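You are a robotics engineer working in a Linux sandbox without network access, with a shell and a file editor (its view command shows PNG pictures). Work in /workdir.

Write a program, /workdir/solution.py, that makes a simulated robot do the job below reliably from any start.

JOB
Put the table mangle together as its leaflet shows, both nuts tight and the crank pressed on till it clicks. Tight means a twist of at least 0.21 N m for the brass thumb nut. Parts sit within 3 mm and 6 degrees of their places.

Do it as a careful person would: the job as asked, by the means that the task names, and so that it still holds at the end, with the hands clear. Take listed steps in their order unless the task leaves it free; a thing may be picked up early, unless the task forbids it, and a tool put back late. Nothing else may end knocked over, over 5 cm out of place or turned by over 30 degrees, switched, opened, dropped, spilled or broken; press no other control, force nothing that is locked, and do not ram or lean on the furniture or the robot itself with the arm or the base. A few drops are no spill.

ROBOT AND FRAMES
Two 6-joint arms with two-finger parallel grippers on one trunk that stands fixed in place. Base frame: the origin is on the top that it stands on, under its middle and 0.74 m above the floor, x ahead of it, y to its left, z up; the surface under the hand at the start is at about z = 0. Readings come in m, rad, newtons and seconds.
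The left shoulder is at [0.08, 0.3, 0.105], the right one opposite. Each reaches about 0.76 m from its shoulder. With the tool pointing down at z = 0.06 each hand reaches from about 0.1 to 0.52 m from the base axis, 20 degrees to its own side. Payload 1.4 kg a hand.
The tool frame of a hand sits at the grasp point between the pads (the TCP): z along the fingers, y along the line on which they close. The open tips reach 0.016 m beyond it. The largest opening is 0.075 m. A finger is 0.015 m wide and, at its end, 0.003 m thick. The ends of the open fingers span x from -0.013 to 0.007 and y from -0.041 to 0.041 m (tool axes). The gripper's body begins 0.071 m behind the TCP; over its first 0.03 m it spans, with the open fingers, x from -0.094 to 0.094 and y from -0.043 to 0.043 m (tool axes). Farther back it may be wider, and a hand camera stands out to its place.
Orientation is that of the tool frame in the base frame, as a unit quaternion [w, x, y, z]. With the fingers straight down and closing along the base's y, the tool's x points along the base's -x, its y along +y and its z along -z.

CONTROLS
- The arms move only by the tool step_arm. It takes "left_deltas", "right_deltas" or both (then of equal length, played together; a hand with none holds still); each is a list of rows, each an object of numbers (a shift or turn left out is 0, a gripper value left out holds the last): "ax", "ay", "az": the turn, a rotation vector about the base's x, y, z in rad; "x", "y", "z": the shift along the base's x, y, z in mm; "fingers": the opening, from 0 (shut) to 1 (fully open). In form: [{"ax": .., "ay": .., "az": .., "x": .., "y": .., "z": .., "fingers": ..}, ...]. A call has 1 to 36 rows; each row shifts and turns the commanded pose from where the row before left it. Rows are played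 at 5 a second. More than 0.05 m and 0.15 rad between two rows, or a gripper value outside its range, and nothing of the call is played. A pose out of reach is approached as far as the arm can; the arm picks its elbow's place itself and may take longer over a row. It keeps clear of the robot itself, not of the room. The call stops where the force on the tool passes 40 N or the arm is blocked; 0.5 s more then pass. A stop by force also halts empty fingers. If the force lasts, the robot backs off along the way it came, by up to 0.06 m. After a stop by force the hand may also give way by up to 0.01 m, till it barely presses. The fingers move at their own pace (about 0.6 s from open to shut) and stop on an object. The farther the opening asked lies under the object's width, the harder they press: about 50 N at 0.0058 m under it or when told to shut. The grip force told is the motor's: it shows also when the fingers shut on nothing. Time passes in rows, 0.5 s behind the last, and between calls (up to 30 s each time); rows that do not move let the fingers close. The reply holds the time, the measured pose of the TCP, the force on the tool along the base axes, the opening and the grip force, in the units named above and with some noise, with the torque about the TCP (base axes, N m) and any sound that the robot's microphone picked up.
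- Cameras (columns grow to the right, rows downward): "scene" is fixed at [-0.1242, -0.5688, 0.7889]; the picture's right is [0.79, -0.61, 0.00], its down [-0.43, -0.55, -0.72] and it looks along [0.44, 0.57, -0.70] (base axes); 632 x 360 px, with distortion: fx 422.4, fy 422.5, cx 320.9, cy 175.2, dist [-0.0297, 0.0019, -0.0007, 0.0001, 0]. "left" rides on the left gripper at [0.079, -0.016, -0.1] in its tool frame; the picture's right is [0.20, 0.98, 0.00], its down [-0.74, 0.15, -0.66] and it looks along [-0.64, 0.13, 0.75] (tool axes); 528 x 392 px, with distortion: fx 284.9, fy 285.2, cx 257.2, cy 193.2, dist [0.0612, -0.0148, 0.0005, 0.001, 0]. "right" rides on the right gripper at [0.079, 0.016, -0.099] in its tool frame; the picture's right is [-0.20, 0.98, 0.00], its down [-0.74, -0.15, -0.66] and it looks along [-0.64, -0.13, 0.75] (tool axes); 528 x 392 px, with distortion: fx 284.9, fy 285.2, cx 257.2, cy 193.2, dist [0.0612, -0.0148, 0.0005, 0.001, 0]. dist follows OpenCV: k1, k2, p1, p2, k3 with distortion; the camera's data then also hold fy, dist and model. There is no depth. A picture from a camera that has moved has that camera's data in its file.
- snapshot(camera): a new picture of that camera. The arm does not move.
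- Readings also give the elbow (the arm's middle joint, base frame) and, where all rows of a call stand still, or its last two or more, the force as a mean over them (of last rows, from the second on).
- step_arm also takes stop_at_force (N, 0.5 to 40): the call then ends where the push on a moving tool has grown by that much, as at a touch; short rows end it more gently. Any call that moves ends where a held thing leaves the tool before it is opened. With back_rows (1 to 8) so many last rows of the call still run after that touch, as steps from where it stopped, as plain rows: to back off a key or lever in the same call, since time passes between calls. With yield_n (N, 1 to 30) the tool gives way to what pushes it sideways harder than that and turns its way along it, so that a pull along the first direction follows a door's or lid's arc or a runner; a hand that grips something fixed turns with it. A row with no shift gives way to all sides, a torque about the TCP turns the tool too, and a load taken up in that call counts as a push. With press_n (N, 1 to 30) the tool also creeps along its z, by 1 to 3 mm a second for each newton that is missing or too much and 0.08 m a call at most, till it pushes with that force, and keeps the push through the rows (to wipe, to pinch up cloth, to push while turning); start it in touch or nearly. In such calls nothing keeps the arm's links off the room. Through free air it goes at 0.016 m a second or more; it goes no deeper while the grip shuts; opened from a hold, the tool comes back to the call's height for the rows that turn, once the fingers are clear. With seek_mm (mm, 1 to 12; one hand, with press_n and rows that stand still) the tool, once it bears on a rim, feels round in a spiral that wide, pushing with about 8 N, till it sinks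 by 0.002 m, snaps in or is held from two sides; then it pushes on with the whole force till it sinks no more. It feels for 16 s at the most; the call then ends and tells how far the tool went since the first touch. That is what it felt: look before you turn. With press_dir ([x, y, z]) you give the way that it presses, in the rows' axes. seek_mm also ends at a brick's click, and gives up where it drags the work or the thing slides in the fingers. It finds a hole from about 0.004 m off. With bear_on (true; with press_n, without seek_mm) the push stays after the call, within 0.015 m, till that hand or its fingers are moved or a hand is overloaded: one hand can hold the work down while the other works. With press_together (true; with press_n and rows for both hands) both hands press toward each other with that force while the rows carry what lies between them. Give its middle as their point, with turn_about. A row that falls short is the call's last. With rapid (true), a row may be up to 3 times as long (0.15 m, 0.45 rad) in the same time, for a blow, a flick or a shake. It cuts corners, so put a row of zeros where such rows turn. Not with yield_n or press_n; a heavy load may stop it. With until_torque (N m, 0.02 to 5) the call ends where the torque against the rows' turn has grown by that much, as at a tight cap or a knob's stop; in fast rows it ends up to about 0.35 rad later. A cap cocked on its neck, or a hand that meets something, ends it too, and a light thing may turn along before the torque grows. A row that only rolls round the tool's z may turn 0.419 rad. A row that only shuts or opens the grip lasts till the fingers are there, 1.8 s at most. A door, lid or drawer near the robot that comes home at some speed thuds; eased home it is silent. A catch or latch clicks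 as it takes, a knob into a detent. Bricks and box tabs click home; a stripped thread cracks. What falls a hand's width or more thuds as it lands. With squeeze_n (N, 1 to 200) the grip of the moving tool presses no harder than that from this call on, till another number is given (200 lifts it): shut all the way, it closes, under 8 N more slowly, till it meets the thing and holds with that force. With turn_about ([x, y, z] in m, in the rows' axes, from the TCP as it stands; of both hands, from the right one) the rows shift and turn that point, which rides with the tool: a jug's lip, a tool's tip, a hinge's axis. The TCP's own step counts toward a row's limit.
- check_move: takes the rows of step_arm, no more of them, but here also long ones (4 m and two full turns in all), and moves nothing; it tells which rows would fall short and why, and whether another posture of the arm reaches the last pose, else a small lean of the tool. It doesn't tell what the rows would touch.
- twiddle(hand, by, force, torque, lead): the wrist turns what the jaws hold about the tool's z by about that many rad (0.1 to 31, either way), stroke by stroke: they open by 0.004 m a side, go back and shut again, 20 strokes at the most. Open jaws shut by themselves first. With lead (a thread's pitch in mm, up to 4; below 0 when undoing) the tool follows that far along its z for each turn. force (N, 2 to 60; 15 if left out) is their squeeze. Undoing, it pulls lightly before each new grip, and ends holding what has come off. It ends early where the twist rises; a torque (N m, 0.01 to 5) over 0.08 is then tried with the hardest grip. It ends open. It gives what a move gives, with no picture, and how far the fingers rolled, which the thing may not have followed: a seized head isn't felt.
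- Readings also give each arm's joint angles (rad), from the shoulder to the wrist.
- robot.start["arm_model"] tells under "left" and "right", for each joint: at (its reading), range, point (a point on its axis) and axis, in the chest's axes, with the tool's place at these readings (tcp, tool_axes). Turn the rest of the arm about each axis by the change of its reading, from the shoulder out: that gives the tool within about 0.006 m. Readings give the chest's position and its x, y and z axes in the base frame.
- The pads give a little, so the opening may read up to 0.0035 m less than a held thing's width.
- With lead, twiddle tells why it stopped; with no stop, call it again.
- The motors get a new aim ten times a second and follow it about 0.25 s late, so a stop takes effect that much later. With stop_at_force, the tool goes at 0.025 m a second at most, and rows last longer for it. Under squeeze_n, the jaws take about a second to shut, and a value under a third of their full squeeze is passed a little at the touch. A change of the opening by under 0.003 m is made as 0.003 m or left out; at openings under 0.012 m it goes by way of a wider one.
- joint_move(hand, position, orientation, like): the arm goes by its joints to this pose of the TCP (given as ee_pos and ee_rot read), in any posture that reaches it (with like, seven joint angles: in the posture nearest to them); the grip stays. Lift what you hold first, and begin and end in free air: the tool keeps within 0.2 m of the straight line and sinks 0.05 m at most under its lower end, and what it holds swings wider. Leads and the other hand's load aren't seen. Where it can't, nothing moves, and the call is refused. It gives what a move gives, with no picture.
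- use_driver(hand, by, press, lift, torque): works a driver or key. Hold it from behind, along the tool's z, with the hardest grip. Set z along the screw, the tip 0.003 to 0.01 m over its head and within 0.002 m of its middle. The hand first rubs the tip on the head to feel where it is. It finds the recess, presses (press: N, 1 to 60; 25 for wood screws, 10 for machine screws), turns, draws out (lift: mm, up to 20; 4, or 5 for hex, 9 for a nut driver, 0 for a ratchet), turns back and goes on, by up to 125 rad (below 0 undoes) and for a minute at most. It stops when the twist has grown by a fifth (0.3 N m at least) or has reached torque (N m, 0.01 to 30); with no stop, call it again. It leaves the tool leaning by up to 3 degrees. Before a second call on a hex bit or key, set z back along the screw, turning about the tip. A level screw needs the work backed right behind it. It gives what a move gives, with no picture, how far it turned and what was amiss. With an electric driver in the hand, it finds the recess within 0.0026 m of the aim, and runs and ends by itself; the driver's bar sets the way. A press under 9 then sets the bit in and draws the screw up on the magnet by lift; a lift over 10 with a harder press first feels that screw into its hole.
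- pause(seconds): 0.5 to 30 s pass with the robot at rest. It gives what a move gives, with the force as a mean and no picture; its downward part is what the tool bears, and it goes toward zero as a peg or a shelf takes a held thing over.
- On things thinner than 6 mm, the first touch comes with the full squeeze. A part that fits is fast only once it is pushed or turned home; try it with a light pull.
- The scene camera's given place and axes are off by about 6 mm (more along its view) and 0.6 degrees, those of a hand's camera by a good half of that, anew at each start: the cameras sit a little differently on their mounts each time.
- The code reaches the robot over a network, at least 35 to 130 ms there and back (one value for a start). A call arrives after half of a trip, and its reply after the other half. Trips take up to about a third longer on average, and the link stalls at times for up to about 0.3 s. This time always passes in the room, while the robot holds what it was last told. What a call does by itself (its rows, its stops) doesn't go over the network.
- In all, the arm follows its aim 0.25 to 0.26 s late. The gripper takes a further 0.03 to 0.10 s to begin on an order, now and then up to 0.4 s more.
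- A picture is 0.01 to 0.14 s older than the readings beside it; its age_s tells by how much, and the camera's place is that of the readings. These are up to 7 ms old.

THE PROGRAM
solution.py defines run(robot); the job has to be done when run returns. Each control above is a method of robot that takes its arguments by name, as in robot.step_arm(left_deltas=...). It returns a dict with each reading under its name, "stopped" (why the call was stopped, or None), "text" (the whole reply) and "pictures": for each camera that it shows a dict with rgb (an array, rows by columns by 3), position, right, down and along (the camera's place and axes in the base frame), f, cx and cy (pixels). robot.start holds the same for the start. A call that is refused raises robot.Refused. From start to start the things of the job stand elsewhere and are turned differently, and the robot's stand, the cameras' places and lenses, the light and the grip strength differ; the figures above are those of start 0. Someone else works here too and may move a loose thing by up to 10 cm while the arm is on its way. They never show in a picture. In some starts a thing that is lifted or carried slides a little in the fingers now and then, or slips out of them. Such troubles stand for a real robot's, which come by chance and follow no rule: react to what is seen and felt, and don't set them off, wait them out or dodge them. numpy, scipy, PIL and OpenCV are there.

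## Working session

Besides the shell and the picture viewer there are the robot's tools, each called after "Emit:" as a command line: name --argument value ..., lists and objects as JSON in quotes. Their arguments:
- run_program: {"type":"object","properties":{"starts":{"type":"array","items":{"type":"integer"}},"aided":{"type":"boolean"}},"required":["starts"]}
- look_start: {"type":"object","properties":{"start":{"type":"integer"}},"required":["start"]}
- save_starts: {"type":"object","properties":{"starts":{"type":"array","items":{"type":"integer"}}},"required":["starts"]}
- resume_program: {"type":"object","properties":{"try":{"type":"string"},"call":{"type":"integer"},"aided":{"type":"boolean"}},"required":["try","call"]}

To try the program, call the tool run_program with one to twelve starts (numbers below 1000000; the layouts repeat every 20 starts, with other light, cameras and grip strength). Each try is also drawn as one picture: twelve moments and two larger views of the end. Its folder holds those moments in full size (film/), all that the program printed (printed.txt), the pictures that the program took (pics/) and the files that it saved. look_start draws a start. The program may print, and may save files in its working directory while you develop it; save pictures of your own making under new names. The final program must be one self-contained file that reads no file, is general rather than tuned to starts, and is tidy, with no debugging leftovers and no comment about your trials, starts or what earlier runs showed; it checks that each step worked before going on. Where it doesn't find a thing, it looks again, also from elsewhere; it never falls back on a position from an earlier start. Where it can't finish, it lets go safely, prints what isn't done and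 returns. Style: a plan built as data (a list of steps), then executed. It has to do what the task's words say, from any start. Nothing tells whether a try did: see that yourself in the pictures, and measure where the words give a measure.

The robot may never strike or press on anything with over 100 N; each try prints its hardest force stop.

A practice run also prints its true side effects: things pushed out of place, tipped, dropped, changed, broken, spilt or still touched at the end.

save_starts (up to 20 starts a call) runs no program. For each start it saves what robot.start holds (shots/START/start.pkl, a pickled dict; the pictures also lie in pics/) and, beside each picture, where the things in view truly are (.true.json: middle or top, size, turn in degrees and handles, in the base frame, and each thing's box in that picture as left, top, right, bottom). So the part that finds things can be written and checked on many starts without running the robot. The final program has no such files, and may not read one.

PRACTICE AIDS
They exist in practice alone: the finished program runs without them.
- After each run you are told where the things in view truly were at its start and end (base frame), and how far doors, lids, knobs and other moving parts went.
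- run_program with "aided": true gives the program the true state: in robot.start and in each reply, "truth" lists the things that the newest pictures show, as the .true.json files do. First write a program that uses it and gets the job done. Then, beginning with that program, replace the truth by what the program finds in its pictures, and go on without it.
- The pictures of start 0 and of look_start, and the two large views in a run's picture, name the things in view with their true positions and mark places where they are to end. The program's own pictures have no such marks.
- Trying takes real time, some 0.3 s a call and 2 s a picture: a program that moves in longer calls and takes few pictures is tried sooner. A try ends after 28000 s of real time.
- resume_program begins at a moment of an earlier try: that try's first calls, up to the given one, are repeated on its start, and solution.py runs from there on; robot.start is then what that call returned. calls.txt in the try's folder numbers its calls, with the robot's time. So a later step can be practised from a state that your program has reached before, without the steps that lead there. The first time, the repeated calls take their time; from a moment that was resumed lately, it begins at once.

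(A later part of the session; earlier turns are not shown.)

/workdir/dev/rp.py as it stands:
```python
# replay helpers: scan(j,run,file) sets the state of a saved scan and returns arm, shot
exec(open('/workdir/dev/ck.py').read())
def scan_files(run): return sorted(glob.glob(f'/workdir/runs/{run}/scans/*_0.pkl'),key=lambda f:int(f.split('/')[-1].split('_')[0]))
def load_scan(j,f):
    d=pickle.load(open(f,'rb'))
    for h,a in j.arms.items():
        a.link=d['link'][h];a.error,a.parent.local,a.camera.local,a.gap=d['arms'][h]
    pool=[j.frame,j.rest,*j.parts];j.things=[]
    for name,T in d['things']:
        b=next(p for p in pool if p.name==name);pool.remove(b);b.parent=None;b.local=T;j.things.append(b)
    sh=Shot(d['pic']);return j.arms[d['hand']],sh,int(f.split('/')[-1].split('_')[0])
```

```bash
cd /workdir && cat src/80_handling.py | tail -n +401; cat src/90_plan.py
```

```text
                part.upset = True
                raise
            if pick.arm.load is None:
                self.pick(part, pick)
            elif final:
                return place
            else:
                self.put_down(pick.arm, place)
                self.errand = None
        raise Trouble("too many moves")

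    def fit(self, kind, seat):
        """Put a part of a kind into a seat."""
        def fitness(part):
            span = np.linalg.norm(part.middle - apply(self.frame.placed(), seat.pose[:3, 3]))
            return part.seat is not seat, self.holder(part) is None, part.tries // 2, part not in self.things, span

        part = min((part for part in self.parts if part.kind is kind and part.seat in (None, seat)), key=fitness)
        part.tries += 1
        self.confirm(part, part.seat is None and self.insert(self.bring(part, seat), seat))
        self.errand = None

    def recover(self, dropped):
        """After a trouble: take stock of what the hands hold, and back them out into free air."""
        for arm in self.arms.values():
            part = arm.load
            if part is not None and (dropped or arm.gap < arm.grasp.width - 5):
                arm.load = None
                arm.bear(0.0, np.zeros(3))
                self.lose(part)
                self.set_fingers(arm, arm.grasp.width + 6)
            if arm.escape is not None:
                escape, arm.escape = arm.escape, None
                if arm.load is None and arm.gap > 3:
                    self.set_fingers(arm, arm.gap + 5)
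                self.straight(arm, escape, free=False)
            self.unwedge(arm)
        if self.errand is not None:
            part, _, hand, index = self.errand
            gaps = np.array([apart(tool, part.kind.tools[index]) for tool in part.kind.tools])
            part.setbacks[hand] += 0.35 * np.exp(-gaps @ (0.1, 5))
            part.upset |= part.parent is None
            if self.holder(part) and part.setbacks[hand, index] > 0.6:
                self.set_aside(part.parent)

    def unwedge(self, arm):
        """Raise a hand that has no room to move off in."""
        space, above = self.space(arm), raised(arm, arm.placed(), 25)
        if space.clearance(arm.joints, arm.gap, arm.burden) < 2 and arm.room(arm.solve(above)) > 0.02:
            before, after = space.clearance(np.array([arm.joints, arm.solve(above)]), arm.gap)
            if after >= min(before, 5):
                self.straight(arm, above, 4, free=False)

    def lose(self, part):
        """A part has fallen: into its seat if it was right over it, else to somewhere below."""
        pose, seat = relative(self.frame, part), self.errand.seat
        if np.linalg.norm(np.cross((pose - seat.pose)[:3, 3], seat.out)) < 8:
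            self.suppose(part, self.frame, part.kind.nearest(seat.pose, pose), seated_doubt(seat))
            part.seat = seat
        else:
            self.suppose(part, None, part.placed(), sigmas(20, 20))
            self.miss(part)

    def set_aside(self, arm):
        """Put down what a hand holds wherever there is room, if need be from just above."""
        part, (hand, index) = arm.load, self.holder(arm.load)
        space, grasps = self.space(arm), {index: arm.grasp._replace(tool=inverse(part.local))}
        poses, costs = self.resting_places(part, space)
        stops = np.argsort(costs[:, hand * len(part.kind.grasps) + index], kind="stable")
        for height, stop in product((0, 8, 20), [*stops[:25], *DICE.permutation(stops)[:60]]):
            for hold in lifting_holds(space, part.kind, grasps, poses[stop], height).values():
                self.put_down(arm, hold)
                part.upset = True
                return
        raise Trouble(f"no room to put the {part.name} down")

    def withdraw(self):
        """Empty the hands and take them away from the work."""
        for arm in self.arms.values():
            if arm.load is not None:
                self.set_aside(arm)
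        for arm in self.arms.values():
            self.make_room(arm)
        for arm in self.arms.values():
            self.park(arm)


# ----------------------------------------------------------------------------
# The plan
# ----------------------------------------------------------------------------

ATTEMPTS = 14
MISHAPS = (Trouble, ValueError, LookupError)
RIGHT, LEFT, FRONT, REAR = -1, 1, -1, 1
Step = namedtuple("Step", "title action arguments", defaults=((),))


def fitting(title, kind, seat):
    return Step("fit the " + title, Assembler.fit, (kind, seat))


def build_plan():
    """The steps in the leaflet's order."""
    nuts, crank = {"right": nut_seat(RIGHT), "left": nut_seat(LEFT)}, crank_seat()
    return [
        Step("fold the arms back", Assembler.fold_arms),
        Step("find the frame", Assembler.find_frame),
        Step("take the measure of the arms", Assembler.calibrate_arms),
        Step("find the parts", Assembler.survey),
        fitting("right bearing", BEARINGS, bearing_seat(RIGHT)),
        fitting("left bearing", BEARINGS, bearing_seat(LEFT)),
        fitting("wooden roller", WOOD_ROLLERS, roller_seat(WOOD_Z)),
        fitting("rubber roller", RUBBER_ROLLERS, roller_seat(RUBBER_Z)),
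        fitting("right pressure block", BLOCKS, block_seat(RIGHT)),
        fitting("left pressure block", BLOCKS, block_seat(LEFT)),
        fitting("right spring", SPRINGS, spring_seat(RIGHT)),
        fitting("left spring", SPRINGS, spring_seat(LEFT)),
        fitting("top beam", BEAMS, beam_seat()),
        *[fitting(side + " nut", NUTS, seat) for side, seat in nuts.items()],
        *[Step(f"tighten the {side} nut", Assembler.tighten, (seat,)) for side, seat in nuts.items()],
        fitting("front feed board", BOARDS, board_seat(FRONT)),
        fitting("rear feed board", BOARDS, board_seat(REAR)),
        fitting("crank", CRANKS, crank),
        Step("press the crank on", Assembler.press_crank, (crank,)),
    ]


def carry_out(assembler, step):
    """Try a step till it has worked; tells whether it did."""
    dropped = None
    for attempt in range(ATTEMPTS):
        assembler.attempt = attempt
        try:
            if dropped is not None:
                assembler.recover(dropped)
            step.action(assembler, *step.arguments)
            return True
        except MISHAPS as trouble:
            print(f"{step.title}: {trouble}")
            dropped = isinstance(trouble, Dropped)
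    with suppress(*MISHAPS):
        assembler.recover(dropped)
    return False


def run(robot):
    plan = build_plan()
    assembler = Assembler(robot, [step.arguments[0] for step in plan if step.action is Assembler.fit])
    while plan and carry_out(assembler, plan[0]):
        plan.pop(0)
    carry_out(assembler, Step("take the hands away", Assembler.withdraw))
    print("Not done: " + "; ".join(step.title for step in plan) if plan else "The mangle is put together.")
```

```bash
cd /workdir && cat src/65_grasping.py
```

```text
# ----------------------------------------------------------------------------
# Kinds of parts, their seats in the frame, and the choice of grasps
# ----------------------------------------------------------------------------

PAD = 8.0
LIFT = 40.0
OPENING, NARROW = 15.0, 6.0
LEAN = 16 * DEG
FINGERTIP = np.array([4.0, 0, 13.5])
UNFIT = 99.0

# The pads close along `line` on `width`, at the distance `back` before `centre` as the tool comes. In a pinch
# that `swivels` the part can turn between the pads.
Pinch = namedtuple("Pinch", "centre line width cost back swivels", defaults=(0.0, 0.0, False))
Grasp = namedtuple("Grasp", "tool centre width cost swivels")
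Hold = namedtuple("Hold", "cost arm grasp pose joints gap attitude", defaults=(None, None, None, None, 0))


class Kind:
    """A sort of part: its shape, the turns that leave it alike, how it can lie and where it can be pinched."""

    def __init__(self, name, solid, colour, pinches, ups=(Z,), axis=Z, order=1, flips=False, squeeze=25.0, weight=0.2):
        self.name, self.solid, self.colour, self.squeeze, self.weight = name, solid, colour, squeeze, weight
        self.axis, self.order, self.middle = axis, order, solid.surface.mean(0)
        self.size = solid.extents.max()
        self.ends = [np.eye(4), shift(*self.middle) @ turn(X, math.pi) @ shift(*-self.middle)][:1 + flips]
        self.alike = np.array([end @ turn(axis, 2 * math.pi * k / order) for end in self.ends for k in range(order)])
        self.load = thinned(solid.surface, max(5.0, self.size / 24))
        self.rests = [self.resting(unit(up)) for up in ups]
        self.grasps = [grasp for pinch in pinches for grasp in self.grasps_for(pinch)]
        self.tools = np.array([grasp.tool for grasp in self.grasps])

    def resting(self, up):
        """The pose in which the part lies on the origin with one of its directions pointing up."""
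        pose = turn(unit(np.cross(up, Z)) if abs(up[2]) < 1 else X, math.acos(up[2])) @ shift(*-self.middle)
        return shift(z=-apply(pose, self.solid.surface)[:, 2].min()) @ pose

    def headings(self, rest, step):
        """The turns about the vertical that give unlike poses of a lying part."""
        upright = abs((rest[:3, :3] @ self.axis)[2]) > 0.99
        return np.arange(0, 360 / (self.order if upright else 1), step) * DEG

    def tilt_step(self, pinch):
        return 5 if pinch.swivels else 15 if self.axis[1] else 7.5 if self.size < 100 else 5

    def grasps_for(self, pinch):
        balls, ahead = hand_balls("left", pinch.width + 8), across(pinch.line)[0]
        for side in BOTH:
            level = shift(*pinch.centre)
            level[:3, :3] = np.array([np.cross(side * pinch.line, ahead), side * pinch.line, ahead]).T
            for tilt in np.arange(0, 360, self.tilt_step(pinch)) * DEG:
                tool = level @ turn(Y, tilt) @ shift(z=-PAD - pinch.back)
                if (self.solid.distance(apply(tool, balls[:, :3])) - balls[:, 3]).min() > 2:
                    yield Grasp(tool, pinch.centre, pinch.width, pinch.cost, pinch.swivels)

    @cached_property
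    def leans(self):
        """The cost of letting a part go as if it had another grasp of the same pinch, so that it tips flat."""
        pinches = np.array([[*grasp.centre, *grasp.tool[:3, 1]] for grasp in self.grasps])
        angles = cdist(self.tools[:, :3, 2], self.tools[:, :3, 2])
        slight = angles < (LEAN if self.size < 50 else 0.01)
        return np.where((cdist(pinches, pinches) < 0.01) & slight, 5 * angles, UNFIT)

    def nearest(self, pose, like):
        """Of the poses that are as good as `pose`, the one that is nearest to `like`."""
        pose = min(pose @ self.alike, key=lambda other: apart(other, like)[1])
        if self.order > 2:
            u, v = across(self.axis)
            seen = pose[:3, :3].T @ like[:3, :3]
            return pose @ turn(self.axis, math.atan2(v @ seen @ u - u @ seen @ v, u @ seen @ u + v @ seen @ v))
        return pose


def roller_kind(name, solid, colour, weight):
    return Kind(name, solid, colour, [Pinch((0, 0, 0), X, 44)], axis=Y, order=24, squeeze=200, weight=weight)


def slider_kind(name, solid, colour, top, middle, ups, weight):
    pinches = [Pinch((0, 0, top), Y, 15), Pinch((0, 0, middle), Y, 15, 0.25, 6), Pinch((0, 0, middle), X, 27, 0.25, 6),
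               Pinch((0, 0, middle), Y, 15, 1.2, 11)]
    return Kind(name, solid, colour, pinches, ups, order=2, weight=weight)


FRAMES = Kind("frame", FRAME, "green", [], order=2)
LADEN_RESTS = Kind("roller rest", LADEN_REST, "wood", [])
BEARINGS = slider_kind("bearing", BEARING, "metal", 20.5, 11, (Z, Y, X, -Z), 0.6)
BLOCKS = slider_kind("pressure block", BLOCK, "cream", 24, 16, (Z, Y, X), 0.2)
SPRINGS = Kind("spring", SPRING, "red", [Pinch((0, 0, 17), Y, 16.3), Pinch((0, 0, 14), Y, 16.3, 0.2, 5)], (Z, X),
               order=24, flips=True)
NUTS = Kind("nut", NUT, "metal", [Pinch((0, 0, 14.5), Y, 28), Pinch((0, 0, 11), Y, 28, 0.25, 3),
                                  Pinch((0, 0, 7), Y, 28, 0.3), Pinch((0, 0, 8), Y, 28, 0.5, 4)],
            (Z, -Z, X, (0.65, 0, 0.76)), order=24)
WOOD_ROLLERS = roller_kind("wooden roller", WOOD_ROLLER, "wood", 4.0)
RUBBER_ROLLERS = roller_kind("rubber roller", RUBBER_ROLLER, "blue", 5.5)
BEAMS = Kind("top beam", BEAM, "green", [Pinch((0, y, z), X, width, cost + abs(y) / 150) for y in (-20, 0, 20)
                                         for z, width, cost in ((21, 13.6, 0), (10.5, 60, 0.05))],
             order=2, squeeze=200, weight=4.0)
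BOARDS = Kind("feed board", BOARD, "wood", [Pinch((19.25, y, z), X, 11.5, abs(y) / 300 + (z - 20) / 30)
                                            for y in (-50, -25, 0, 25, 50) for z in (20, 24)], squeeze=200, weight=0.7)
CRANKS = Kind("crank", CRANK, "green", [Pinch(HANDLE, X, 22, 0, 1, True), Pinch((0, -7, 0), X, 22, 0.1, 1),
                                        Pinch((32, -19.6, 0), Y, 8.8, 0.1, 1)],
              (Z, -Z, (-15.2, -57, 0)), squeeze=200, weight=0.8)
ROLLERS = (WOOD_ROLLERS, RUBBER_ROLLERS)


class Part(Body):
    """One of the mangle's parts: loose on the table, in a hand or in a seat of the frame."""

    def __init__(self, kind):
        super().__init__(kind.name, kind.solid, np.eye(4))
        self.kind, self.seat, self.setbacks = kind, None, np.zeros((2, len(kind.grasps)))
        self.tries, self.in_the_open, self.upset = 0, False, False

    @property
    def middle(self):
        return apply(self.placed(), self.kind.middle)

    def wobble(self, sigma):
        """The covariance of errors along and about the parent's axes, turning about the pads or the middle."""
        back = inverse(self.local)
        pivot = apply(back, PAD * Z) if isinstance(self.parent, Arm) else self.kind.middle
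        carry = np.kron(np.eye(2), back[:3, :3])
        carry[:3, 3:] = np.cross(pivot, back[:3, :3].T).T
        return carry @ np.diag(sigma ** 2) @ carry.T

    def straying(self):
        """The covariance of a move that the part may have made unnoticed."""
        if isinstance(self.parent, Arm):
            return self.wobble(sigmas((4, 0.3, 4), (0.6, 9, 0.6)))
        if self.seat is not None:
            return self.wobble(sigmas(1 + 5 * np.abs(self.seat.out), (3, 3, 1)))
        return self.wobble(sigmas((5, 5, 0.05), (0.02, 0.02, min(10.0, 400 / self.kind.size))))


# A seat is a pose in the frame. The part goes in against `out`, in one of the `attitudes`. Along that way it
# waits at `hover`, meets the frame at `entry`, is safely in from `enough` on and is let go at `release`.
@dataclass(eq=False)
class Seat:
    pose: np.ndarray
    attitudes: list
    out: np.ndarray
    hover: float
    entry: float
    enough: float
    release: float
    play: float


# A way of holding a part as it goes in, and the shifts that the hand has to make once it is in.
Attitude = namedtuple("Attitude", "pose cost onward", defaults=((),))

BEARING_Z, WOOD_Z, RUBBER_Z, BLOCK_Z, THREAD_Z, TIGHT_Z = 34.0, 58.0, 102.0, 102.0, 171.5, 165.0


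def seat_at(pose, heights, leans=(0,), lean_axis=Y, play=1.1):
    attitudes = [Attitude(pose @ turn(unit(lean_axis), lean * DEG), 0.05 * abs(lean)) for lean in leans]
    return Seat(pose, attitudes, Z, *np.array(heights) - pose[2, 3], play)


def bearing_seat(side):
    return seat_at(shift(0, side * POST_Y, BEARING_Z), POST_TOP + np.array([40, 0, -4, -8]))


def roller_seat(z):
    return seat_at(shift(z=z), (STUD_TOP + 25, POST_TOP + 22, z + 4, z), play=2.0)


def block_seat(side):
    return seat_at(shift(0, side * POST_Y, BLOCK_Z), POST_TOP + np.array([40, 0, -5, -11]))


def spring_seat(side):
    return seat_at(shift(0, side * POST_Y, BLOCK_Z + 26.5), BLOCK_Z + np.array([62, 38, 33, 27.5]))


def nut_seat(side):
    return seat_at(shift(-side * STUD_X, side * POST_Y, THREAD_Z), STUD_TOP + np.array([12, 0, -3, -6]), play=0.6)


def board_seat(side):
    pose = turn(Z, (1 - side) * math.pi / 2) @ shift(PIN_X + 4, 0, SHELF_TOP)
    return seat_at(pose, PIN_TOP + np.array([13, 1, -4, -9]), (0, 2, 4, 6, 8))


def beam_seat():
    return seat_at(shift(z=PILLAR_TOP), STUD_TOP + np.array([8, 0, -3, -24]), range(0, -13, -2), (-STUD_X, POST_Y, 0))


def crank_seat():
    """The crank goes on with its arm about level, and is then let down by its handle till it hangs."""
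    hanging, attitudes = shift(0, -146, RUBBER_Z) @ turn(Y, math.pi / 2), []
    for angle in np.array([-105, -90, -75, -60, 60, 75, 90, 105]) * DEG:
        arc = [apply(hanging @ turn(Y, part * angle), HANDLE) for part in np.linspace(1, 0, 5)]
        attitudes.append(Attitude(hanging @ turn(Y, angle), 0.3 * abs(abs(angle) - math.pi / 2), arc[1:] - arc[0]))
    return Seat(hanging, attitudes, -Y, 30, 16, 8, 2, 0.8)


def strain(joints, room, tools):
    """The cost of a posture that is near the joints' limits or has the tool far from upright."""
    leaning = np.arccos(np.clip(-tools[..., 2, 2], -1, 1))
    cost = 1.2 * np.clip(1 - room / 0.22, 0, 1) ** 2 + 0.15 * leaning ** 2 + 0.03 * np.abs(joints[..., 4:]).sum(-1)
    return np.where(room > 0.045, cost + 0.3, UNFIT)


def raised(arm, tools, height):
    """Tool poses lifted by a height; close to the arm's foot they also draw back, to keep clear of it."""
    span = np.linalg.norm((tools - arm.parent.local)[..., :2, 3], axis=-1, keepdims=True)
    lifted = shift(z=height) @ tools
    lifted[..., :2, 3] -= height * np.clip((170 - span) / 60, 0, 1) * tools[..., :2, 2]
    return lifted


def holds(space, kind, grasps, pose, way, floor=0.0, opening=OPENING):
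    """For each of some grasps, by their numbers, the best hold on a part; way(tool) lists the poses to go through."""
    arm, poses, numbers = space.arm, pose @ kind.alike, list(grasps)
    tools = poses[:, None] @ np.array([grasp.tool for grasp in grasps.values()]).reshape(-1, 4, 4)
    joints = arm.solve(np.array(way(tools)))
    costs = strain(joints[0], arm.room(joints).min(0), tools)
    costs[np.abs(np.nan_to_num(joints[0] - joints[-1])).max(-1) > 1.0] = UNFIT
    found = {}
    for column in np.flatnonzero((costs < UNFIT).any(0)):
        grasp = grasps[numbers[column]]
        rows = [row for row in np.argsort(costs[:, column])[:12] if costs[row, column] < UNFIT]
        gap = min(grasp.width + opening, FULL_GAP)
        postures = joints[:, rows, column].reshape(-1, 6)
        clear = space.clearance(postures, gap, floor=floor).reshape(len(joints), -1).min(0)
        total = np.where(clear > 0.3, costs[rows, column] + 0.4 * np.clip(1 - clear / 4, 0, 1) ** 2 + grasp.cost, UNFIT)
        if total.min() < UNFIT:
            row = rows[total.argmin()]
            found[numbers[column]] = Hold(total.min(), arm, grasp, poses[row], joints[:, row, column], gap)
    return found


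def bottom(kind, pose):
    return apply(pose, kind.solid.surface)[:, 2].min()


def lifting_holds(space, kind, grasps, pose, height=0.0, opening=OPENING):
    """The holds for taking up or putting down a part that lies in a pose, or that is held at a height over it."""
    return holds(space, kind, grasps, shift(z=height) @ pose, lambda tools: [tools, raised(space.arm, tools, LIFT)],
                 bottom(kind, pose), opening)


def seating_holds(space, kind, grasps, frame, seat):
    found = {}
    for attitude, (pose, cost, onward) in enumerate(seat.attitudes):
        steps = [seat.release * seat.out, *onward, seat.entry * seat.out, seat.hover * seat.out] @ frame[:3, :3].T
        suited = {index: grasp for index, grasp in grasps.items() if grasp.swivels or not len(onward)}
        best = holds(space, kind, suited, frame @ pose, lambda tools: [shift(*step) @ tools for step in steps],
                     opening=NARROW)
        for index, hold in best.items():
            if index not in found or hold.cost + cost < found[index].cost:
                found[index] = hold._replace(cost=hold.cost + cost, attitude=attitude)
    return found


def pokes(point, way):
    """Poses of the tool that have its shut fingertips at a point, pointing more or less along a way."""
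    level = shift(*point)
    level[:3, :3] = np.array([*across(way), way]).T
    spins = np.array([turn(Z, angle) for angle in np.arange(0, 360, 20) * DEG])
    leans = np.array([turn(X, angle) for angle in np.arange(5, 56, 10) * DEG])
    return (level @ spins[:, None, None] @ leans[:, None] @ spins @ shift(*-FINGERTIP)).reshape(-1, 4, 4)


def hold_costs(kind, found):
    return np.array([found[index].cost if index in found else UNFIT for index in range(len(kind.grasps))])


def rough_costs(arm, kind, rest, spots):
    """For a part lying at each spot: the cost of each grasp, going by the arm's joints and the table alone."""
    costs = np.full((len(spots), len(kind.grasps)), UNFIT)
    for index, grasp in enumerate(kind.grasps):
        tools, balls = rest @ kind.alike @ grasp.tool, hand_balls(arm.name, grasp.width + OPENING)
        tools = tools[(apply(tools, balls[:, :3])[..., 2] - balls[:, 3]).min(1) > 0.3]
        if len(tools):
            tools = spots[:, None] @ tools
            joints = arm.solve(np.array([tools, raised(arm, tools, LIFT)]))
            costs[:, index] = strain(joints[0], arm.room(joints).min(0), tools).min(1) + grasp.cost
    return costs


def cheapest_chain(first, between, last, leans, most=4):
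    """From costs by grasp: the cheapest resting places, and in turn the grasps for taking up and for letting go."""
    reach, trail, best = first, [], (UNFIT, [], [])
    for _ in range(most + 1):
        total = reach + last
        if total.min() < best[0]:
            grasps, places = [total.argmin()], []
            for taken_with, put_with, taken_at in trail[::-1]:
                places.insert(0, taken_at[grasps[0]])
                grasps[:0] = taken_with[put_with[places[0]]], put_with[places[0]]
            best = total.min(), grasps, places
        if not len(between):
            break
        held = reach[:, None] + leans
        down = held.min(0) + between
        up = down.min(1)[:, None] + between
        trail.append((held.argmin(0), down.argmin(1), up.argmin(0)))
        reach = up.min(0)
    return best
```

```bash
cd /workdir && cat dev/z1.py; echo ------; cat dev/z11.py; echo -----; cat dev/harness.py; echo -----; cat dev/main.py; echo ----; cat dev/fake.py; nproc; ls tries 2>/dev/null | tail -15; ls
```

```text
# side views of the tossed parts:  z1.py prefix TAG name
exec(open('/workdir/dev/rp.py').read())
import re,ast
Off.noted=lambda *a:None;Off.picture=Finder.picture;Off.tried=lambda *a:None;Off.matched=lambda *a:None
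KINDS={'nut':NUTS,'pressure block':BLOCKS,'bearing':BEARINGS}
def cases(prefix,tag,name):
    out=[]
    for f in sorted(glob.glob(f'/workdir/runs/{prefix}*/log.txt')):
        run=f.split('/')[-2];trio=None
        for l in open(f):
            m=re.match(r"\s*AGREED (\[[^\]]*\]) ",l)
            if m: trio=ast.literal_eval(m.group(1))
            m=re.match(r"\s*%s (\[[^\]]*\]) (%s)"%(tag,name),l)
            if m: out.append((run,trio,ast.literal_eval(m.group(1)),KINDS[m.group(2)]))
    return out
def load(run,ns):
    j=ck('037_start601',4);pics=[]
    for n in ns:
        arm,sh,_=load_scan(j,f'/workdir/runs/{run}/scans/{n}_0.pkl');sh.n=n;pics.append(j.picture(arm,sh))
    return j,pics
def crop(p,pt,size=88,mm=60):
    seen=apply(inverse(p.camera),pt);u=p.shot.project(seen);w=max(int(mm*285/seen[2]),10)
    upv=p.shot.project(seen+p.camera[2,:3])-u;M=cv2.getRotationMatrix2D(tuple(map(float,u)),np.degrees(math.atan2(upv[0],-upv[1])),size/w);M[:,2]+=size/2-u
    im=cv2.warpAffine(np.clip(p.shot.rgb,0,255).astype(np.uint8),M,(size,size),flags=cv2.INTER_CUBIC)[:,:,::-1];return (255*(im/255)**.75).astype(np.uint8)
if __name__=='__main__':
    ims=[];side_only=sys.argv[2]=='SEATED';N=14 if side_only else 5
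    for k,(run,trio,side,K) in enumerate(cases(*sys.argv[1:4])):
        j,pics=load(run,side if side_only else trio[:1]+side);pose=pickle.load(open(f'/workdir/runs/{run}/scans/{side[0]}_side.pkl','rb'))
        im=np.hstack([crop(p,apply(pose,K.middle),mm=70 if K is BLOCKS else 55) for p in pics]).copy()
        cv2.putText(im,'%d %s %s'%(k,run[-3:],'' if side_only else upname(pose)),(2,12),0,.45,(0,0,255) if K is BLOCKS else (0,255,255));ims.append(cv2.copyMakeBorder(im,0,4,0,8,0))
    while len(ims)%N: ims.append(0*ims[0])
    cv2.imwrite('/tmp/a.png',np.vstack([np.hstack(ims[i:i+N]) for i in range(0,len(ims),N)]));print(len(ims))
------
import json,glob,cv2,numpy as np
rows=[]
for s,P,W in [(822,(462,26,22),130),(824,(668,-261,14),200),(828,(430,226,28),130),(829,(324,54,16),420)]:
    fs=sorted(glob.glob(f'/workdir/runs/045_start{s}/pics/*t.json'),key=lambda f:int(f.split('/')[-1].split('_')[0]));fs=fs[len(fs)*6//10:];c=[]
    for f in fs:
        d=json.load(open(f));R=np.array([d['right'],d['down'],d['along']]);p=R@(np.array(P)-1e3*np.array(d['position']))
        if p[2]<50: continue
        u=285*p[:2]/p[2]+(257,193)
        if 40<u[0]<490 and 20<u[1]<220: c.append((p[2],f,u,R[:2,2]-p[:2]/p[2]*R[2,2]))
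    c.sort(key=lambda e:e[0]);c=c[:max(6,len(c)*2//3)];c=c[::max(1,len(c)//6)][:6];ims=[]
    for z,f,u,up in c:
        M=cv2.getRotationMatrix2D(tuple(map(float,u)),np.degrees(np.arctan2(up[0],-up[1])),250/(W*285/z));M[:,2]+=125-u
        im=cv2.warpAffine(cv2.imread(f[:-4]+'png'),M,(250,250),flags=cv2.INTER_CUBIC);im=(255*(im/255)**.75).astype(np.uint8);cv2.putText(im,'%d %s'%(s,f.split('/')[-1][:-5]),(2,14),0,.5,(0,255,255));ims.append(im)
    while len(ims)<6: ims.append(np.zeros((250,250,3),np.uint8))
    rows.append(np.hstack(ims))
cv2.imwrite('/tmp/a.png',np.vstack(rows))
-----

# ---- development harness ----
import pickle,os,time,json,glob,traceback,types
np.set_printoptions(precision=2,suppress=True,linewidth=170)
LOG=open('log.txt','w')
def log(*a): print(*a,file=LOG,flush=True)
exec(open('/workdir/dev/truth.py').read())
class Counted:
    def __init__(s,robot,n=0): s.robot,s.n,s.start,s.Refused,s.clock,s.last=robot,n,robot.start,robot.Refused,0,None
    def __getattr__(s,name):
        def f(**kw):
            if s.__dict__.get('inject'):
                rows=[v for k,v in kw.items() if k.endswith('deltas')][0];rows[-3]['fingers']=s.inject;s.inject=None
            r=getattr(s.robot,name)(**kw);s.n+=1;s.clock=r.get('clock',s.clock);s.last=r
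            extra=[l for l in r['text'].split('\n') if not l.startswith(('left_','right_','clock','chest','taken','left joints','right joints'))]
            if extra and name!='check_move': log('   #%d t%.0f'%(s.n,s.clock),'SAYS',extra)
            return r
        return f
def short(T): v=as_motion(T);return '%s %s'%(np.round(v[:3],1),np.round(v[3:]/DEG,1))
class Dev:
    def note(s,tag,arm,tool):
        a=arm.placed();log('  #%d t%.0f'%(s.robot.n,s.robot.clock),tag,arm.name,'off',np.round(a[:3,3]-tool[:3,3],1),np.round(Rotation.from_matrix(a[:3,:3]@tool[:3,:3].T).as_rotvec()/DEG,1),'F',arm.force,'gap %.1f W %.2f'%(arm.gap,arm.weight))
    def save_rel(s,tag,part): log('  REL',tag,part.name,short(relative(s.frame,part)))
    def pick(s,part,hold):
        super().pick(part,hold);s.fresh=True
    def nudge(s,part):
        log('  NUDGE',part.name,short(part.placed()));super().nudge(part)
    def put_down(s,arm,hold):
        log('  PUT',arm.load.name,short(hold.pose),'lean %.0f'%(apart(hold.pose,hold.pose@hold.grasp.tool@arm.load.local)[1]/DEG));super().put_down(arm,hold)
    def play(s,arm,path,*a,**k):
        if arm.load is not None and s.__dict__.get('fresh') and arm.escape is None:
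            s.fresh=False
            if len(path)>6 and DROPS.get(s.__dict__.get('step'),0)>RNG.uniform():
                DROPS[s.step]*=.2;n=min(int(RNG.integers(5,13)),len(path)-1);s.robot.inject=min(1,(arm.gap+14)/75);super().play(arm,path[:n],free=False)
                log('  INJECTED',arm.load.name,short(arm.load.placed()));s.set_fingers(arm,0);raise Dropped('injected')
        super().play(arm,path,*a,**k);q=np.atleast_2d(path)[-1];T=link_poses(arm.parent.local,q)[-1]
        log('      play #%d'%s.robot.n,arm.name[0],len(np.atleast_2d(path)),'off',np.round(arm.placed()[:3,3]-T[:3,3],1),'dq',(arm.joints-q)/DEG,'push',arm.push.astype(int),'c',arm.bias/DEG,'w',arm.band/DEG,'F',arm.force,'W %.2f'%arm.weight)
        with open('stiff.txt','a') as f: print(arm.name,*solve_joints(arm_base(arm.name),arm.aim),*arm.motors(s.robot.last),*arm.force,*arm.torque,file=f)
    def set_fingers(s,arm,gap,**k):
        n=s.robot.n;super().set_fingers(arm,gap,**k);log('      fingers #%d'%s.robot.n,arm.name[0],'to %.0f: %.1f'%(gap,arm.gap),k,s.robot.last[arm.name+'_grip_force'],'LATE'*(s.robot.n>n+1))
    def snapshot(s,arm):
        shot=super().snapshot(arm);shot.n=s.robot.n;shot.pic=s.robot.last['pictures'][arm.name];shot.pic['gains']=np.median(arm.gains,0);return shot
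    def noted(s,arm,shot,body,before,fit):
        if fit.count:
            log('    #%d'%shot.n,arm.name[0],body.name,'sup %.2f n %d'%(fit.support,fit.count),'fit',short(motion(fit.values)),'d %.0f'%np.linalg.norm(before[:3,3]))
            os.makedirs('fits',exist_ok=True)
            sid=lambda so:([k for k,v in globals().items() if v is so]+[float(2*so.pieces[0].corners[0,1]+1.6) if isinstance(so.pieces[0],Hull) else 0])[0]
            pickle.dump(dict(solid=sid(body.solid),before=before,pose=before@motion(fit.values),others=[(sid(so),T) for so,T in s.in_sight(arm,body)],sup=fit.support,camera=arm.camera.placed(),hand=arm.name),open('fits/%d_%s.pkl'%(shot.n,body.name.split()[-1]),'wb'))
            if not os.path.exists('fits/%d.pic'%shot.n): pickle.dump(shot.pic,open('fits/%d.pic'%shot.n,'wb'))
    def report(s):
        log('   laundry',[z.corners[:12].mean(0) for z in s.soft_zones])
        for t in s.things: log('   thing',t.name,short(relative(s.frame,t)) if getattr(t,'seat',None) else short(t.placed()))
        for a in s.arms.values(): log('   arm',a.name,a.error[:6]/DEG,short(inverse(arm_base(a.name))@a.parent.local),'mount',short(inverse(camera_mount(a.name))@a.camera.local))
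    def save(s,tag):
        names={id(v):k for k,v in globals().items() if isinstance(v,(Solid,Kind,type)) and (not isinstance(v,type) or v.__module__==Arm.__module__ or v in(Attitude,Grasp,Hold,Errand))};names.update({id(st.arguments[-1]):k for k,st in enumerate(PLAN) if st.arguments})
        class P(pickle.Pickler):
            def persistent_id(p,o): return 'robot' if o is s.robot else names.get(id(o))
        with open('ck_%s.pkl'%tag,'wb') as f: P(f).dump((s.robot.n,s.__dict__))
        log('CHECKPOINT',tag,'call',s.robot.n,'t %.0f'%s.robot.clock)
    def restore(s,path):
        class U(pickle.Unpickler):
            def persistent_load(u,k): return s.robot if k=='robot' else PLAN[k].arguments[-1] if isinstance(k,int) else globals()[k]
        n,d=U(open(path,'rb')).load();s.__dict__.update(d);s.robot.n=n
        for p in [s.frame,*s.parts]: p.__dict__.setdefault('upset',False)
        m=len(Ground.xs)-len(s.unseen);pad=lambda a:np.pad(a,((m,0),(0,0)),'edge')
        s.unseen=pad(s.unseen);s.leads={k:pad(v) for k,v in s.leads.items()};s.ground.bare=pad(s.ground.bare);s.ground.room=pad(s.ground.room)
        for a in s.arms.values(): a.__dict__.setdefault('gains',[])
        s.__dict__.setdefault('soft_zones',[]);s.uneven=[u[:2] for u in s.uneven];s.attempt=0;s.finds=s.finds if isinstance(s.finds,dict) else {}
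    def from_truth(s,start):
        F,parts=layout(start);s.zones=[leaflet_zone(F)];s.soft_zones=[laundry_zone([Shot(s.robot.start['pictures']['scene'],1.0)])];s.suppose(s.frame,None,F,sigmas((1,1,.05),(.02,.02,.7)));s.things=[s.frame]
        for k,T in parts:
            p=[p for p in s.parts if p.kind is k and p not in s.things][0];s.suppose(p,None,T,sigmas((2,2,1),(.3,.3,2)));s.things.append(p)
        a,b=[t.local for t in s.things[1:] if t.kind.axis[1]];R=a.copy();R[:3,3]=(a[:3,3]+b[:3,3])/2*(1,1,0);s.rest.local=R;s.things.append(s.rest)
    def strayed(s,body,fit): log('    STRAYED',body.name,'%.2f'%fit.support,short(motion(fit.values)))
    def matched(s,kind,rest,pose,full,contrast):
        if full>.4: log('       match',kind.name,rest,short(pose),'full %.2f contrast %.2f'%(full,contrast))
    def tried(s,kind,pose,support,bonus): log('       tried',kind.name,short(pose),'sup %.2f bonus %.2f'%(support,bonus))
    def picture(s,arm,shot,*a):
        if hasattr(shot,'n') and not os.path.exists('scans/%d_0.pkl'%shot.n):
            os.makedirs('scans',exist_ok=True)
            pickle.dump(dict(pic=shot.pic,hand=arm.name,camera=arm.camera.placed(),link={h:a.link for h,a in s.arms.items()},arms={h:(a.error,a.parent.local,a.camera.local,a.gap) for h,a in s.arms.items()},things=[(t.name,t.placed()) for t in s.things if t not in a]),open('scans/%d_0.pkl'%shot.n,'wb'))
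        return super().picture(arm,shot,*a)
    def sightings(s,pic,*a):
        t=time.process_time();r=super().sightings(pic,*a)
        log('   SIGHT #%d'%getattr(pic.shot,'n',0),'%.1fs'%(time.process_time()-t),[(x.kind.name,'%.2f'%x.worth,tuple(int(v) for v in x.pose[:3,3])) for x in r]);return r
    def agreed_poses(s,pics,part,*a):
        t=time.process_time();r=super().agreed_poses(pics,part,*a)
        log('   AGREED',[getattr(p.shot,'n',0) for p in pics],part.name,'%.1fs'%(time.process_time()-t),[short(x) for x in r]);return r
    def against_truth(s,start):
        F,parts=layout(start);G=min((s.frame.placed(),s.frame.placed()@turn(Z,math.pi)),key=lambda T:apart(T,F)[1]);out=['frame %.0f/%.1f'%(apart(G,F)[0],apart(G,F)[1]/DEG)]
        for p in s.parts:
            if p not in s.things: out.append('MISSING '+p.name);continue
            if p.seat: continue
            P=F@inverse(G)@p.placed();e=[apart(P,p.kind.nearest(T,P)) for k,T in parts if k is p.kind]
            d,a=min(e) if e else (0,0);log('   TRUTH',p.name,'%.1f %.1f'%(d,a/DEG),short(P))
            if d>6 or a>8*DEG: out.append('%s %.0f/%.0f'%(p.name,d,a/DEG))
        return out
PLAN=build_plan();PARTS=[st.arguments[0] for st in PLAN if st.action is Assembler.fit]
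def start_number(): return int(os.getcwd().split('start')[-1].split('_')[0])
def _planned(s,cost,grasps,stops,count,poses,pick,place):
    tilt=lambda h:'held' if h.pose is None else '%.0f/%.2f'%(np.degrees(np.arccos(-(h.pose@h.grasp.tool)[2,2])),h.arm.room(h.joints).min())
    s.last_plan='%.1f %s %s w%.0f pick %s seat %s'%(cost,''.join('LR'[g//count] if k%2==0 else '~'*int(g!=grasps[k-1]) for k,g in enumerate(grasps)),[tuple(int(v) for v in poses[k][:3,3]) for k in stops],place.grasp.width,tilt(pick),tilt(place));s.last_place=place;log('  PLAN',s.last_plan)
Dev.planned=_planned

def upname(T):
    u=T[2,:3];k=np.abs(u).argmax();return '%s%s(%.0f)'%('+-'[int(u[k]<0)] if k==2 else '+','xyz'[k],np.degrees(np.arccos(min(1,abs(u[k])))))
def _scored(s,picture,part,scores):
    pose=part.placed();w=unit(picture.camera[:3,3]-pose[:3,3]);log('   NOTCH #%d'%picture.shot.n,upname(pose),scores,part.name,'face %.2f up %.2f d %.0f'%(abs(w@pose[:3,1]),w[2],np.linalg.norm(picture.camera[:3,3]-pose[:3,3])))
    pickle.dump(pose,open('scans/%d_notch.pkl'%picture.shot.n,'wb'))
Dev.scored=_scored
-----
class J(Dev,Assembler): pass
def run(robot):
    j=J(Counted(robot),PARTS) if not RESUME else J.__new__(J);first=0
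    if RESUME: j.robot=Counted(robot);j.restore(RESUME[0]);first=RESUME[1];PATCH(j)
    import builtins
    def say(*a): log('TROUBLE #%d'%j.robot.n,*a,'\n',traceback.format_exc(limit=-3))
    globals()['print']=lambda *a,**k:builtins.print(*a,**k) if k else say(*a)
    try:
        for k,step in enumerate(PLAN[:LAST]):
            if k<first: continue
            j.step=k;log('STEP',k,step.title,'#%d t%.0f'%(j.robot.n,j.robot.clock))
            if not carry_out(j,step): builtins.print('FAILED',step.title);break
            j.save(str(k+1))
            if k==3: r=j.against_truth(start_number());log(r)
        else: builtins.print('DONE')
        carry_out(j,Step('withdraw',Assembler.withdraw))
    except Exception: log(traceback.format_exc());builtins.print('CRASH',traceback.format_exc(limit=-1))
    j.report()
DROPS={};RNG=np.random.default_rng(start_number());RESUME=None;LAST=99
def PATCH(j): pass
----
exec(open('/workdir/dev/lib.py').read());import os;os.chdir('/tmp');exec(open('/workdir/dev/harness.py').read());os.chdir('/workdir')
class FakeRobot:
    Refused=RuntimeError;n=0;clock=0
    def __init__(s,start): s.start=pickle.load(open(f'/workdir/shots/{start%20}/start.pkl','rb'))
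class Off(Dev,Assembler):
    def travel(s,arm,joints,*a,**k): arm.link=joints-arm.offsets
def offline(start):
    j=Off(FakeRobot(start),PARTS);j.from_truth(start)
    for a in j.arms.values(): a.link=PARKED[a.name].copy()
    return j
2
__pycache__
dev
fits
pics
runs
shots
solution.py
src
start0
v
```

```bash
cd /workdir && cat src/50_belief.py | sed -n 1,239p
```

```text
# ----------------------------------------------------------------------------
# What is believed: one Kalman filter over the arms' errors and the things' poses
# ----------------------------------------------------------------------------

def sigmas(millimetres, degrees):
    return np.r_[np.ones(3) * millimetres, np.ones(3) * degrees * DEG]


class Body:
    """Something with a pose on a parent: the table (None), an arm or another body."""

    def __init__(self, name, solid, local, parent=None):
        self.name, self.solid, self.local, self.parent = name, solid, local, parent
        self.slots = None

    def placed(self, change=None):
        pose = self.local if change is None else self.local @ motion(change[self.slots])
        return pose if self.parent is None else self.parent.placed(change) @ pose

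    def correct(self, change):
        self.local = self.local @ motion(change)

    def distance(self, points):
        return self.solid.distance(apply(inverse(self.placed()), points))


def lineage(body):
    return [] if body is None else [body] + lineage(body.parent)


def relative(a, b, change=None):
    return b.placed(change) if a is None else inverse(a.placed(change)) @ b.placed(change)


class Belief:
    """The covariance of all bodies' errors; what a measurement shows is corrected at once."""

    def __init__(self):
        self.bodies, self.covariance = [], np.zeros((0, 0))

    def add(self, body, sigma):
        known = len(self.covariance)
        body.slots = np.arange(known, known + len(sigma))
        self.bodies.append(body)
        self.covariance = np.pad(self.covariance, (0, len(sigma)))
        self.loosen(body.slots, sigma)
        return body

    def loosen(self, slots, sigma, keep=1.0):
        """Keep a share of the present errors and add new ones."""
        self.covariance[slots] *= keep
        self.covariance[:, slots] *= keep
        self.covariance[slots, slots] += np.square(sigma)

    def assume(self, body, parent, local):
        """Take a body to be exactly at a pose on a parent."""
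        body.parent, body.local = parent, local
        self.loosen(body.slots, np.zeros(6), keep=0.0)

    def widen(self, body, covariance):
        self.covariance[np.ix_(body.slots, body.slots)] += covariance

    def slope(self, a, b):
        """How the pose of b, seen from a, changes with each error."""
        size = len(self.covariance)
        slope, back = np.zeros((6, size)), inverse(relative(a, b))
        for body in set(lineage(a)) ^ set(lineage(b)):
            for slot in body.slots:
                step = back @ relative(a, b, 1e-6 * (np.arange(size) == slot))
                slope[:, slot] = 1e6 * np.r_[step[:3, 3], step[2, 1], step[0, 2], step[1, 0]]
        return slope

    def doubt(self, a, b):
        slope = self.slope(a, b)
        return slope @ self.covariance @ slope.T

    def learn(self, slope, information, evidence):
        """Take in a measurement of slope @ errors, given in information form."""
        cross = self.covariance @ slope.T
        gain = cross @ np.linalg.inv(np.eye(len(slope)) + information @ slope @ cross)
        change = gain @ evidence
        self.covariance = self.covariance - gain @ information @ cross.T
        self.covariance = (self.covariance + self.covariance.T) / 2
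        for body in self.bodies:
            body.correct(change[body.slots])


# ----------------------------------------------------------------------------
# Driving an arm whose joints are springs with friction
# ----------------------------------------------------------------------------

OFFSET_SIGMA = np.array([0.8, 0.9, 0.8, 2.8, 1.5, 3.5]) * DEG
TOOL_SIGMA = 5.0
SLACK_SIGMA = np.array([0.07, 0.05, 0.05, 0.09, 0.12, 0.09]) * DEG
BACKLASH = np.array([0.13, 0, 0, 0, 0.02, 0.04]) * DEG
FRICTION = np.array([0.15, 0.33, 0.2, 0.27, 0.24, 0.22]) * DEG
STIFFNESS = np.array([80.0, 80, 80, 10, 10, 10]) * 1000
AIM_SIGMA = sigmas(0.5, 0.08)
LEVER = np.array([450.0, 450, 350, 250, 170, 100])


class Trouble(Exception):
    """Something did not go as planned."""


class Arm:
    """An arm, and as a body of the belief its tool frame.

    Joint angles are the true ones; only `aim` and `link` are in the motors' terms.
    """

    def __init__(self, hand, belief, reading):
        self.name, self.belief = hand, belief
        self.load = self.grasp = self.escape = None
        self.parent = belief.add(Body("base", None, arm_base(hand)), sigmas((14, 9, 7), (0.35, 0.65, 0.5)))
        self.error = np.zeros(12)
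        belief.add(self, np.r_[OFFSET_SIGMA, SLACK_SIGMA])
        self.camera = belief.add(Body("camera", None, camera_mount(hand), self), sigmas((2.5, 2.5, 3.5), 0.25))
        self.link = self.motors(reading)
        self.aim, self.push = link_poses(arm_base(hand), self.link)[-1], np.zeros(6)
        self.bias, self.band, self.weight, self.weighs_at = np.zeros(6), FRICTION.copy(), 0.0, np.zeros(3)
        self.drive_doubt = np.diag(np.square(np.r_[np.full(6, 0.2 * DEG), 0.3 * FRICTION, 0]))
        self.gap, self.gains = FULL_GAP, []
        self.read(reading)
        belief.learn(belief.slope(None, self)[:3], np.eye(3) / TOOL_SIGMA ** 2, np.zeros(3))

    @property
    def offsets(self):
        return self.error[:6] + self.error[6:]

    @property
    def joints(self):
        return self.link + self.offsets

    @property
    def solid(self):
        return fingers_solid(round(self.gap, 1))

    @property
    def burden(self):
        """Points on the load, in the tool's frame."""
        return None if self.load is None else apply(self.load.local, self.load.kind.load)

    def placed(self, change=None):
        extra = 0 if change is None else change[self.slots[:6]] + change[self.slots[6:]]
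        return link_poses(self.parent.placed(change), self.joints + extra)[-1]

    def correct(self, change):
        self.error = self.error + change

    def solve(self, tool):
        return solve_joints(self.parent.local, tool)

    def room(self, joints):
        return joint_room(joints - self.offsets)

    def motors(self, reading):
        w, x, y, z = reading[self.name + "_ee_rot"]
        pose = shift(*1000 * np.array(reading[self.name + "_ee_pos"]))
        pose[:3, :3] = Rotation.from_quat([x, y, z, w]).as_matrix()
        return solve_joints(arm_base(self.name), pose)

    def read(self, reading):
        self.follow(self.motors(reading))
        self.gap = 1000 * reading[self.name + "_finger_gap"]
        self.force = np.array(reading[self.name + "_ft_force"])
        self.torque = np.array(reading[self.name + "_wrist_torque"])

    def follow(self, motors):
        self.motor_joints = np.where(np.isfinite(motors), motors, self.link)
        self.link = np.clip(self.link, self.motor_joints - BACKLASH, self.motor_joints + BACKLASH)

    def lead(self, joints, force, point):
        """How far the joints' aims must lead for the tool to exert a force at one of its points."""
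        poses = link_poses(self.parent.local, joints)
        levers = apply(poses[-1], point) - np.array([pose[:3, 3] for pose in poses[:6]])
        return (np.cross(levers, force) * [pose[:3, axis] for pose, axis in zip(poses, AXES)]).sum(1) / STIFFNESS

    def bear(self, weight, point):
        self.weight, self.weighs_at = weight, point
        self.drive_doubt[12] = self.drive_doubt[:, 12] = 0
        self.drive_doubt[12, 12] = (0.25 * weight) ** 2

    def rows(self, path, leads):
        """The rows for a path of joint angles; each joint is led by what friction and loads hold back."""
        rows, last = [], self.joints
        for joints, lead in zip(path, np.broadcast_to(leads, path.shape)):
            moving = np.abs(joints - last) * LEVER > 0.2
            self.push = np.where(moving, np.sign(joints - last), self.push)
            last = np.where(moving, joints, last)
            lead = lead + self.bias + self.push * self.band + self.lead(joints, self.weight * Z, self.weighs_at)
            aim = link_poses(arm_base(self.name), np.clip(joints - self.offsets + lead, LOWEST, HIGHEST))[-1]
            distance, angle = apart(self.aim, aim)
            held_back = not rows and (distance > 45 or angle > 0.14)
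            rows += [self.row(blend(self.aim, aim, share)) for share in (1 / 3, 1 / 2) if held_back]
            rows.append(self.row(aim))
        return rows

    def row(self, aim):
        """The row that takes the robot's aim to a new one."""
        step = np.round((aim - self.aim)[:3, 3], 1)
        spin = np.round(Rotation.from_matrix(aim[:3, :3] @ self.aim[:3, :3].T).as_rotvec(), 3)
        self.aim[:3, 3] += step
        self.aim[:3, :3] = turn(spin)[:3, :3] @ self.aim[:3, :3]
        return dict(zip(("x", "y", "z", "ax", "ay", "az"), map(float, [*step, *spin])))

    def lose_aim(self):
        """A move has fallen short, so that the robot's aim is known only from where the arm rests."""
        self.bias = np.clip(self.bias, -0.3 * DEG, 0.3 * DEG)
        lead = self.bias + self.push * self.band + self.lead(self.joints, self.weight * Z, self.weighs_at)
        self.aim = link_poses(arm_base(self.name), self.motor_joints + lead)[-1]
        self.drive_doubt[:6, :6] += np.diag(FRICTION ** 2)

    def travelled(self, distance):
        """After a move the small errors are partly new."""
        keep = 0.99 * math.exp(-distance / 0.3)
        self.error[6:] *= keep
        self.belief.loosen(self.slots[6:], SLACK_SIGMA * math.sqrt(1 - keep ** 2), keep)
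        drift = (0.012 + 0.08 * (1 - keep)) * DEG
        self.drive_doubt += np.diag(np.square(np.r_[np.full(6, drift), 0.015 * FRICTION, 0]))

    def learn_drive(self, moved):
        """A joint that was moved in free air rests on an edge of its friction band."""
        base = arm_base(self.name)
        command = solve_joints(base, self.aim)
        near = np.array([solve_joints(base, self.aim @ motion(step)) for step in np.diag(AIM_SIGMA)])
        scatter = (near - command)[:, moved]
        slope = np.c_[np.eye(6), np.diag(self.push), self.lead(self.joints, Z, self.weighs_at)][moved]
        surprise = (command - self.motor_joints)[moved] - slope @ np.r_[self.bias, self.band, self.weight]
        cross = self.drive_doubt @ slope.T
        trust = np.linalg.inv(slope @ cross + scatter.T @ scatter + (0.06 * DEG) ** 2 * np.eye(len(slope)))
        if np.isfinite(trust).all():
            gain = cross @ trust / max(1.0, math.sqrt(surprise @ trust @ surprise) / 4)
            change = gain @ surprise
            self.bias, self.weight = np.clip(self.bias + change[:6], -2 * DEG, 2 * DEG), self.weight + change[12]
            self.band = np.clip(self.band + change[6:12], 0.2 * FRICTION, 3 * FRICTION)
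            self.drive_doubt -= (gain @ cross.T + cross @ gain.T) / 2
```

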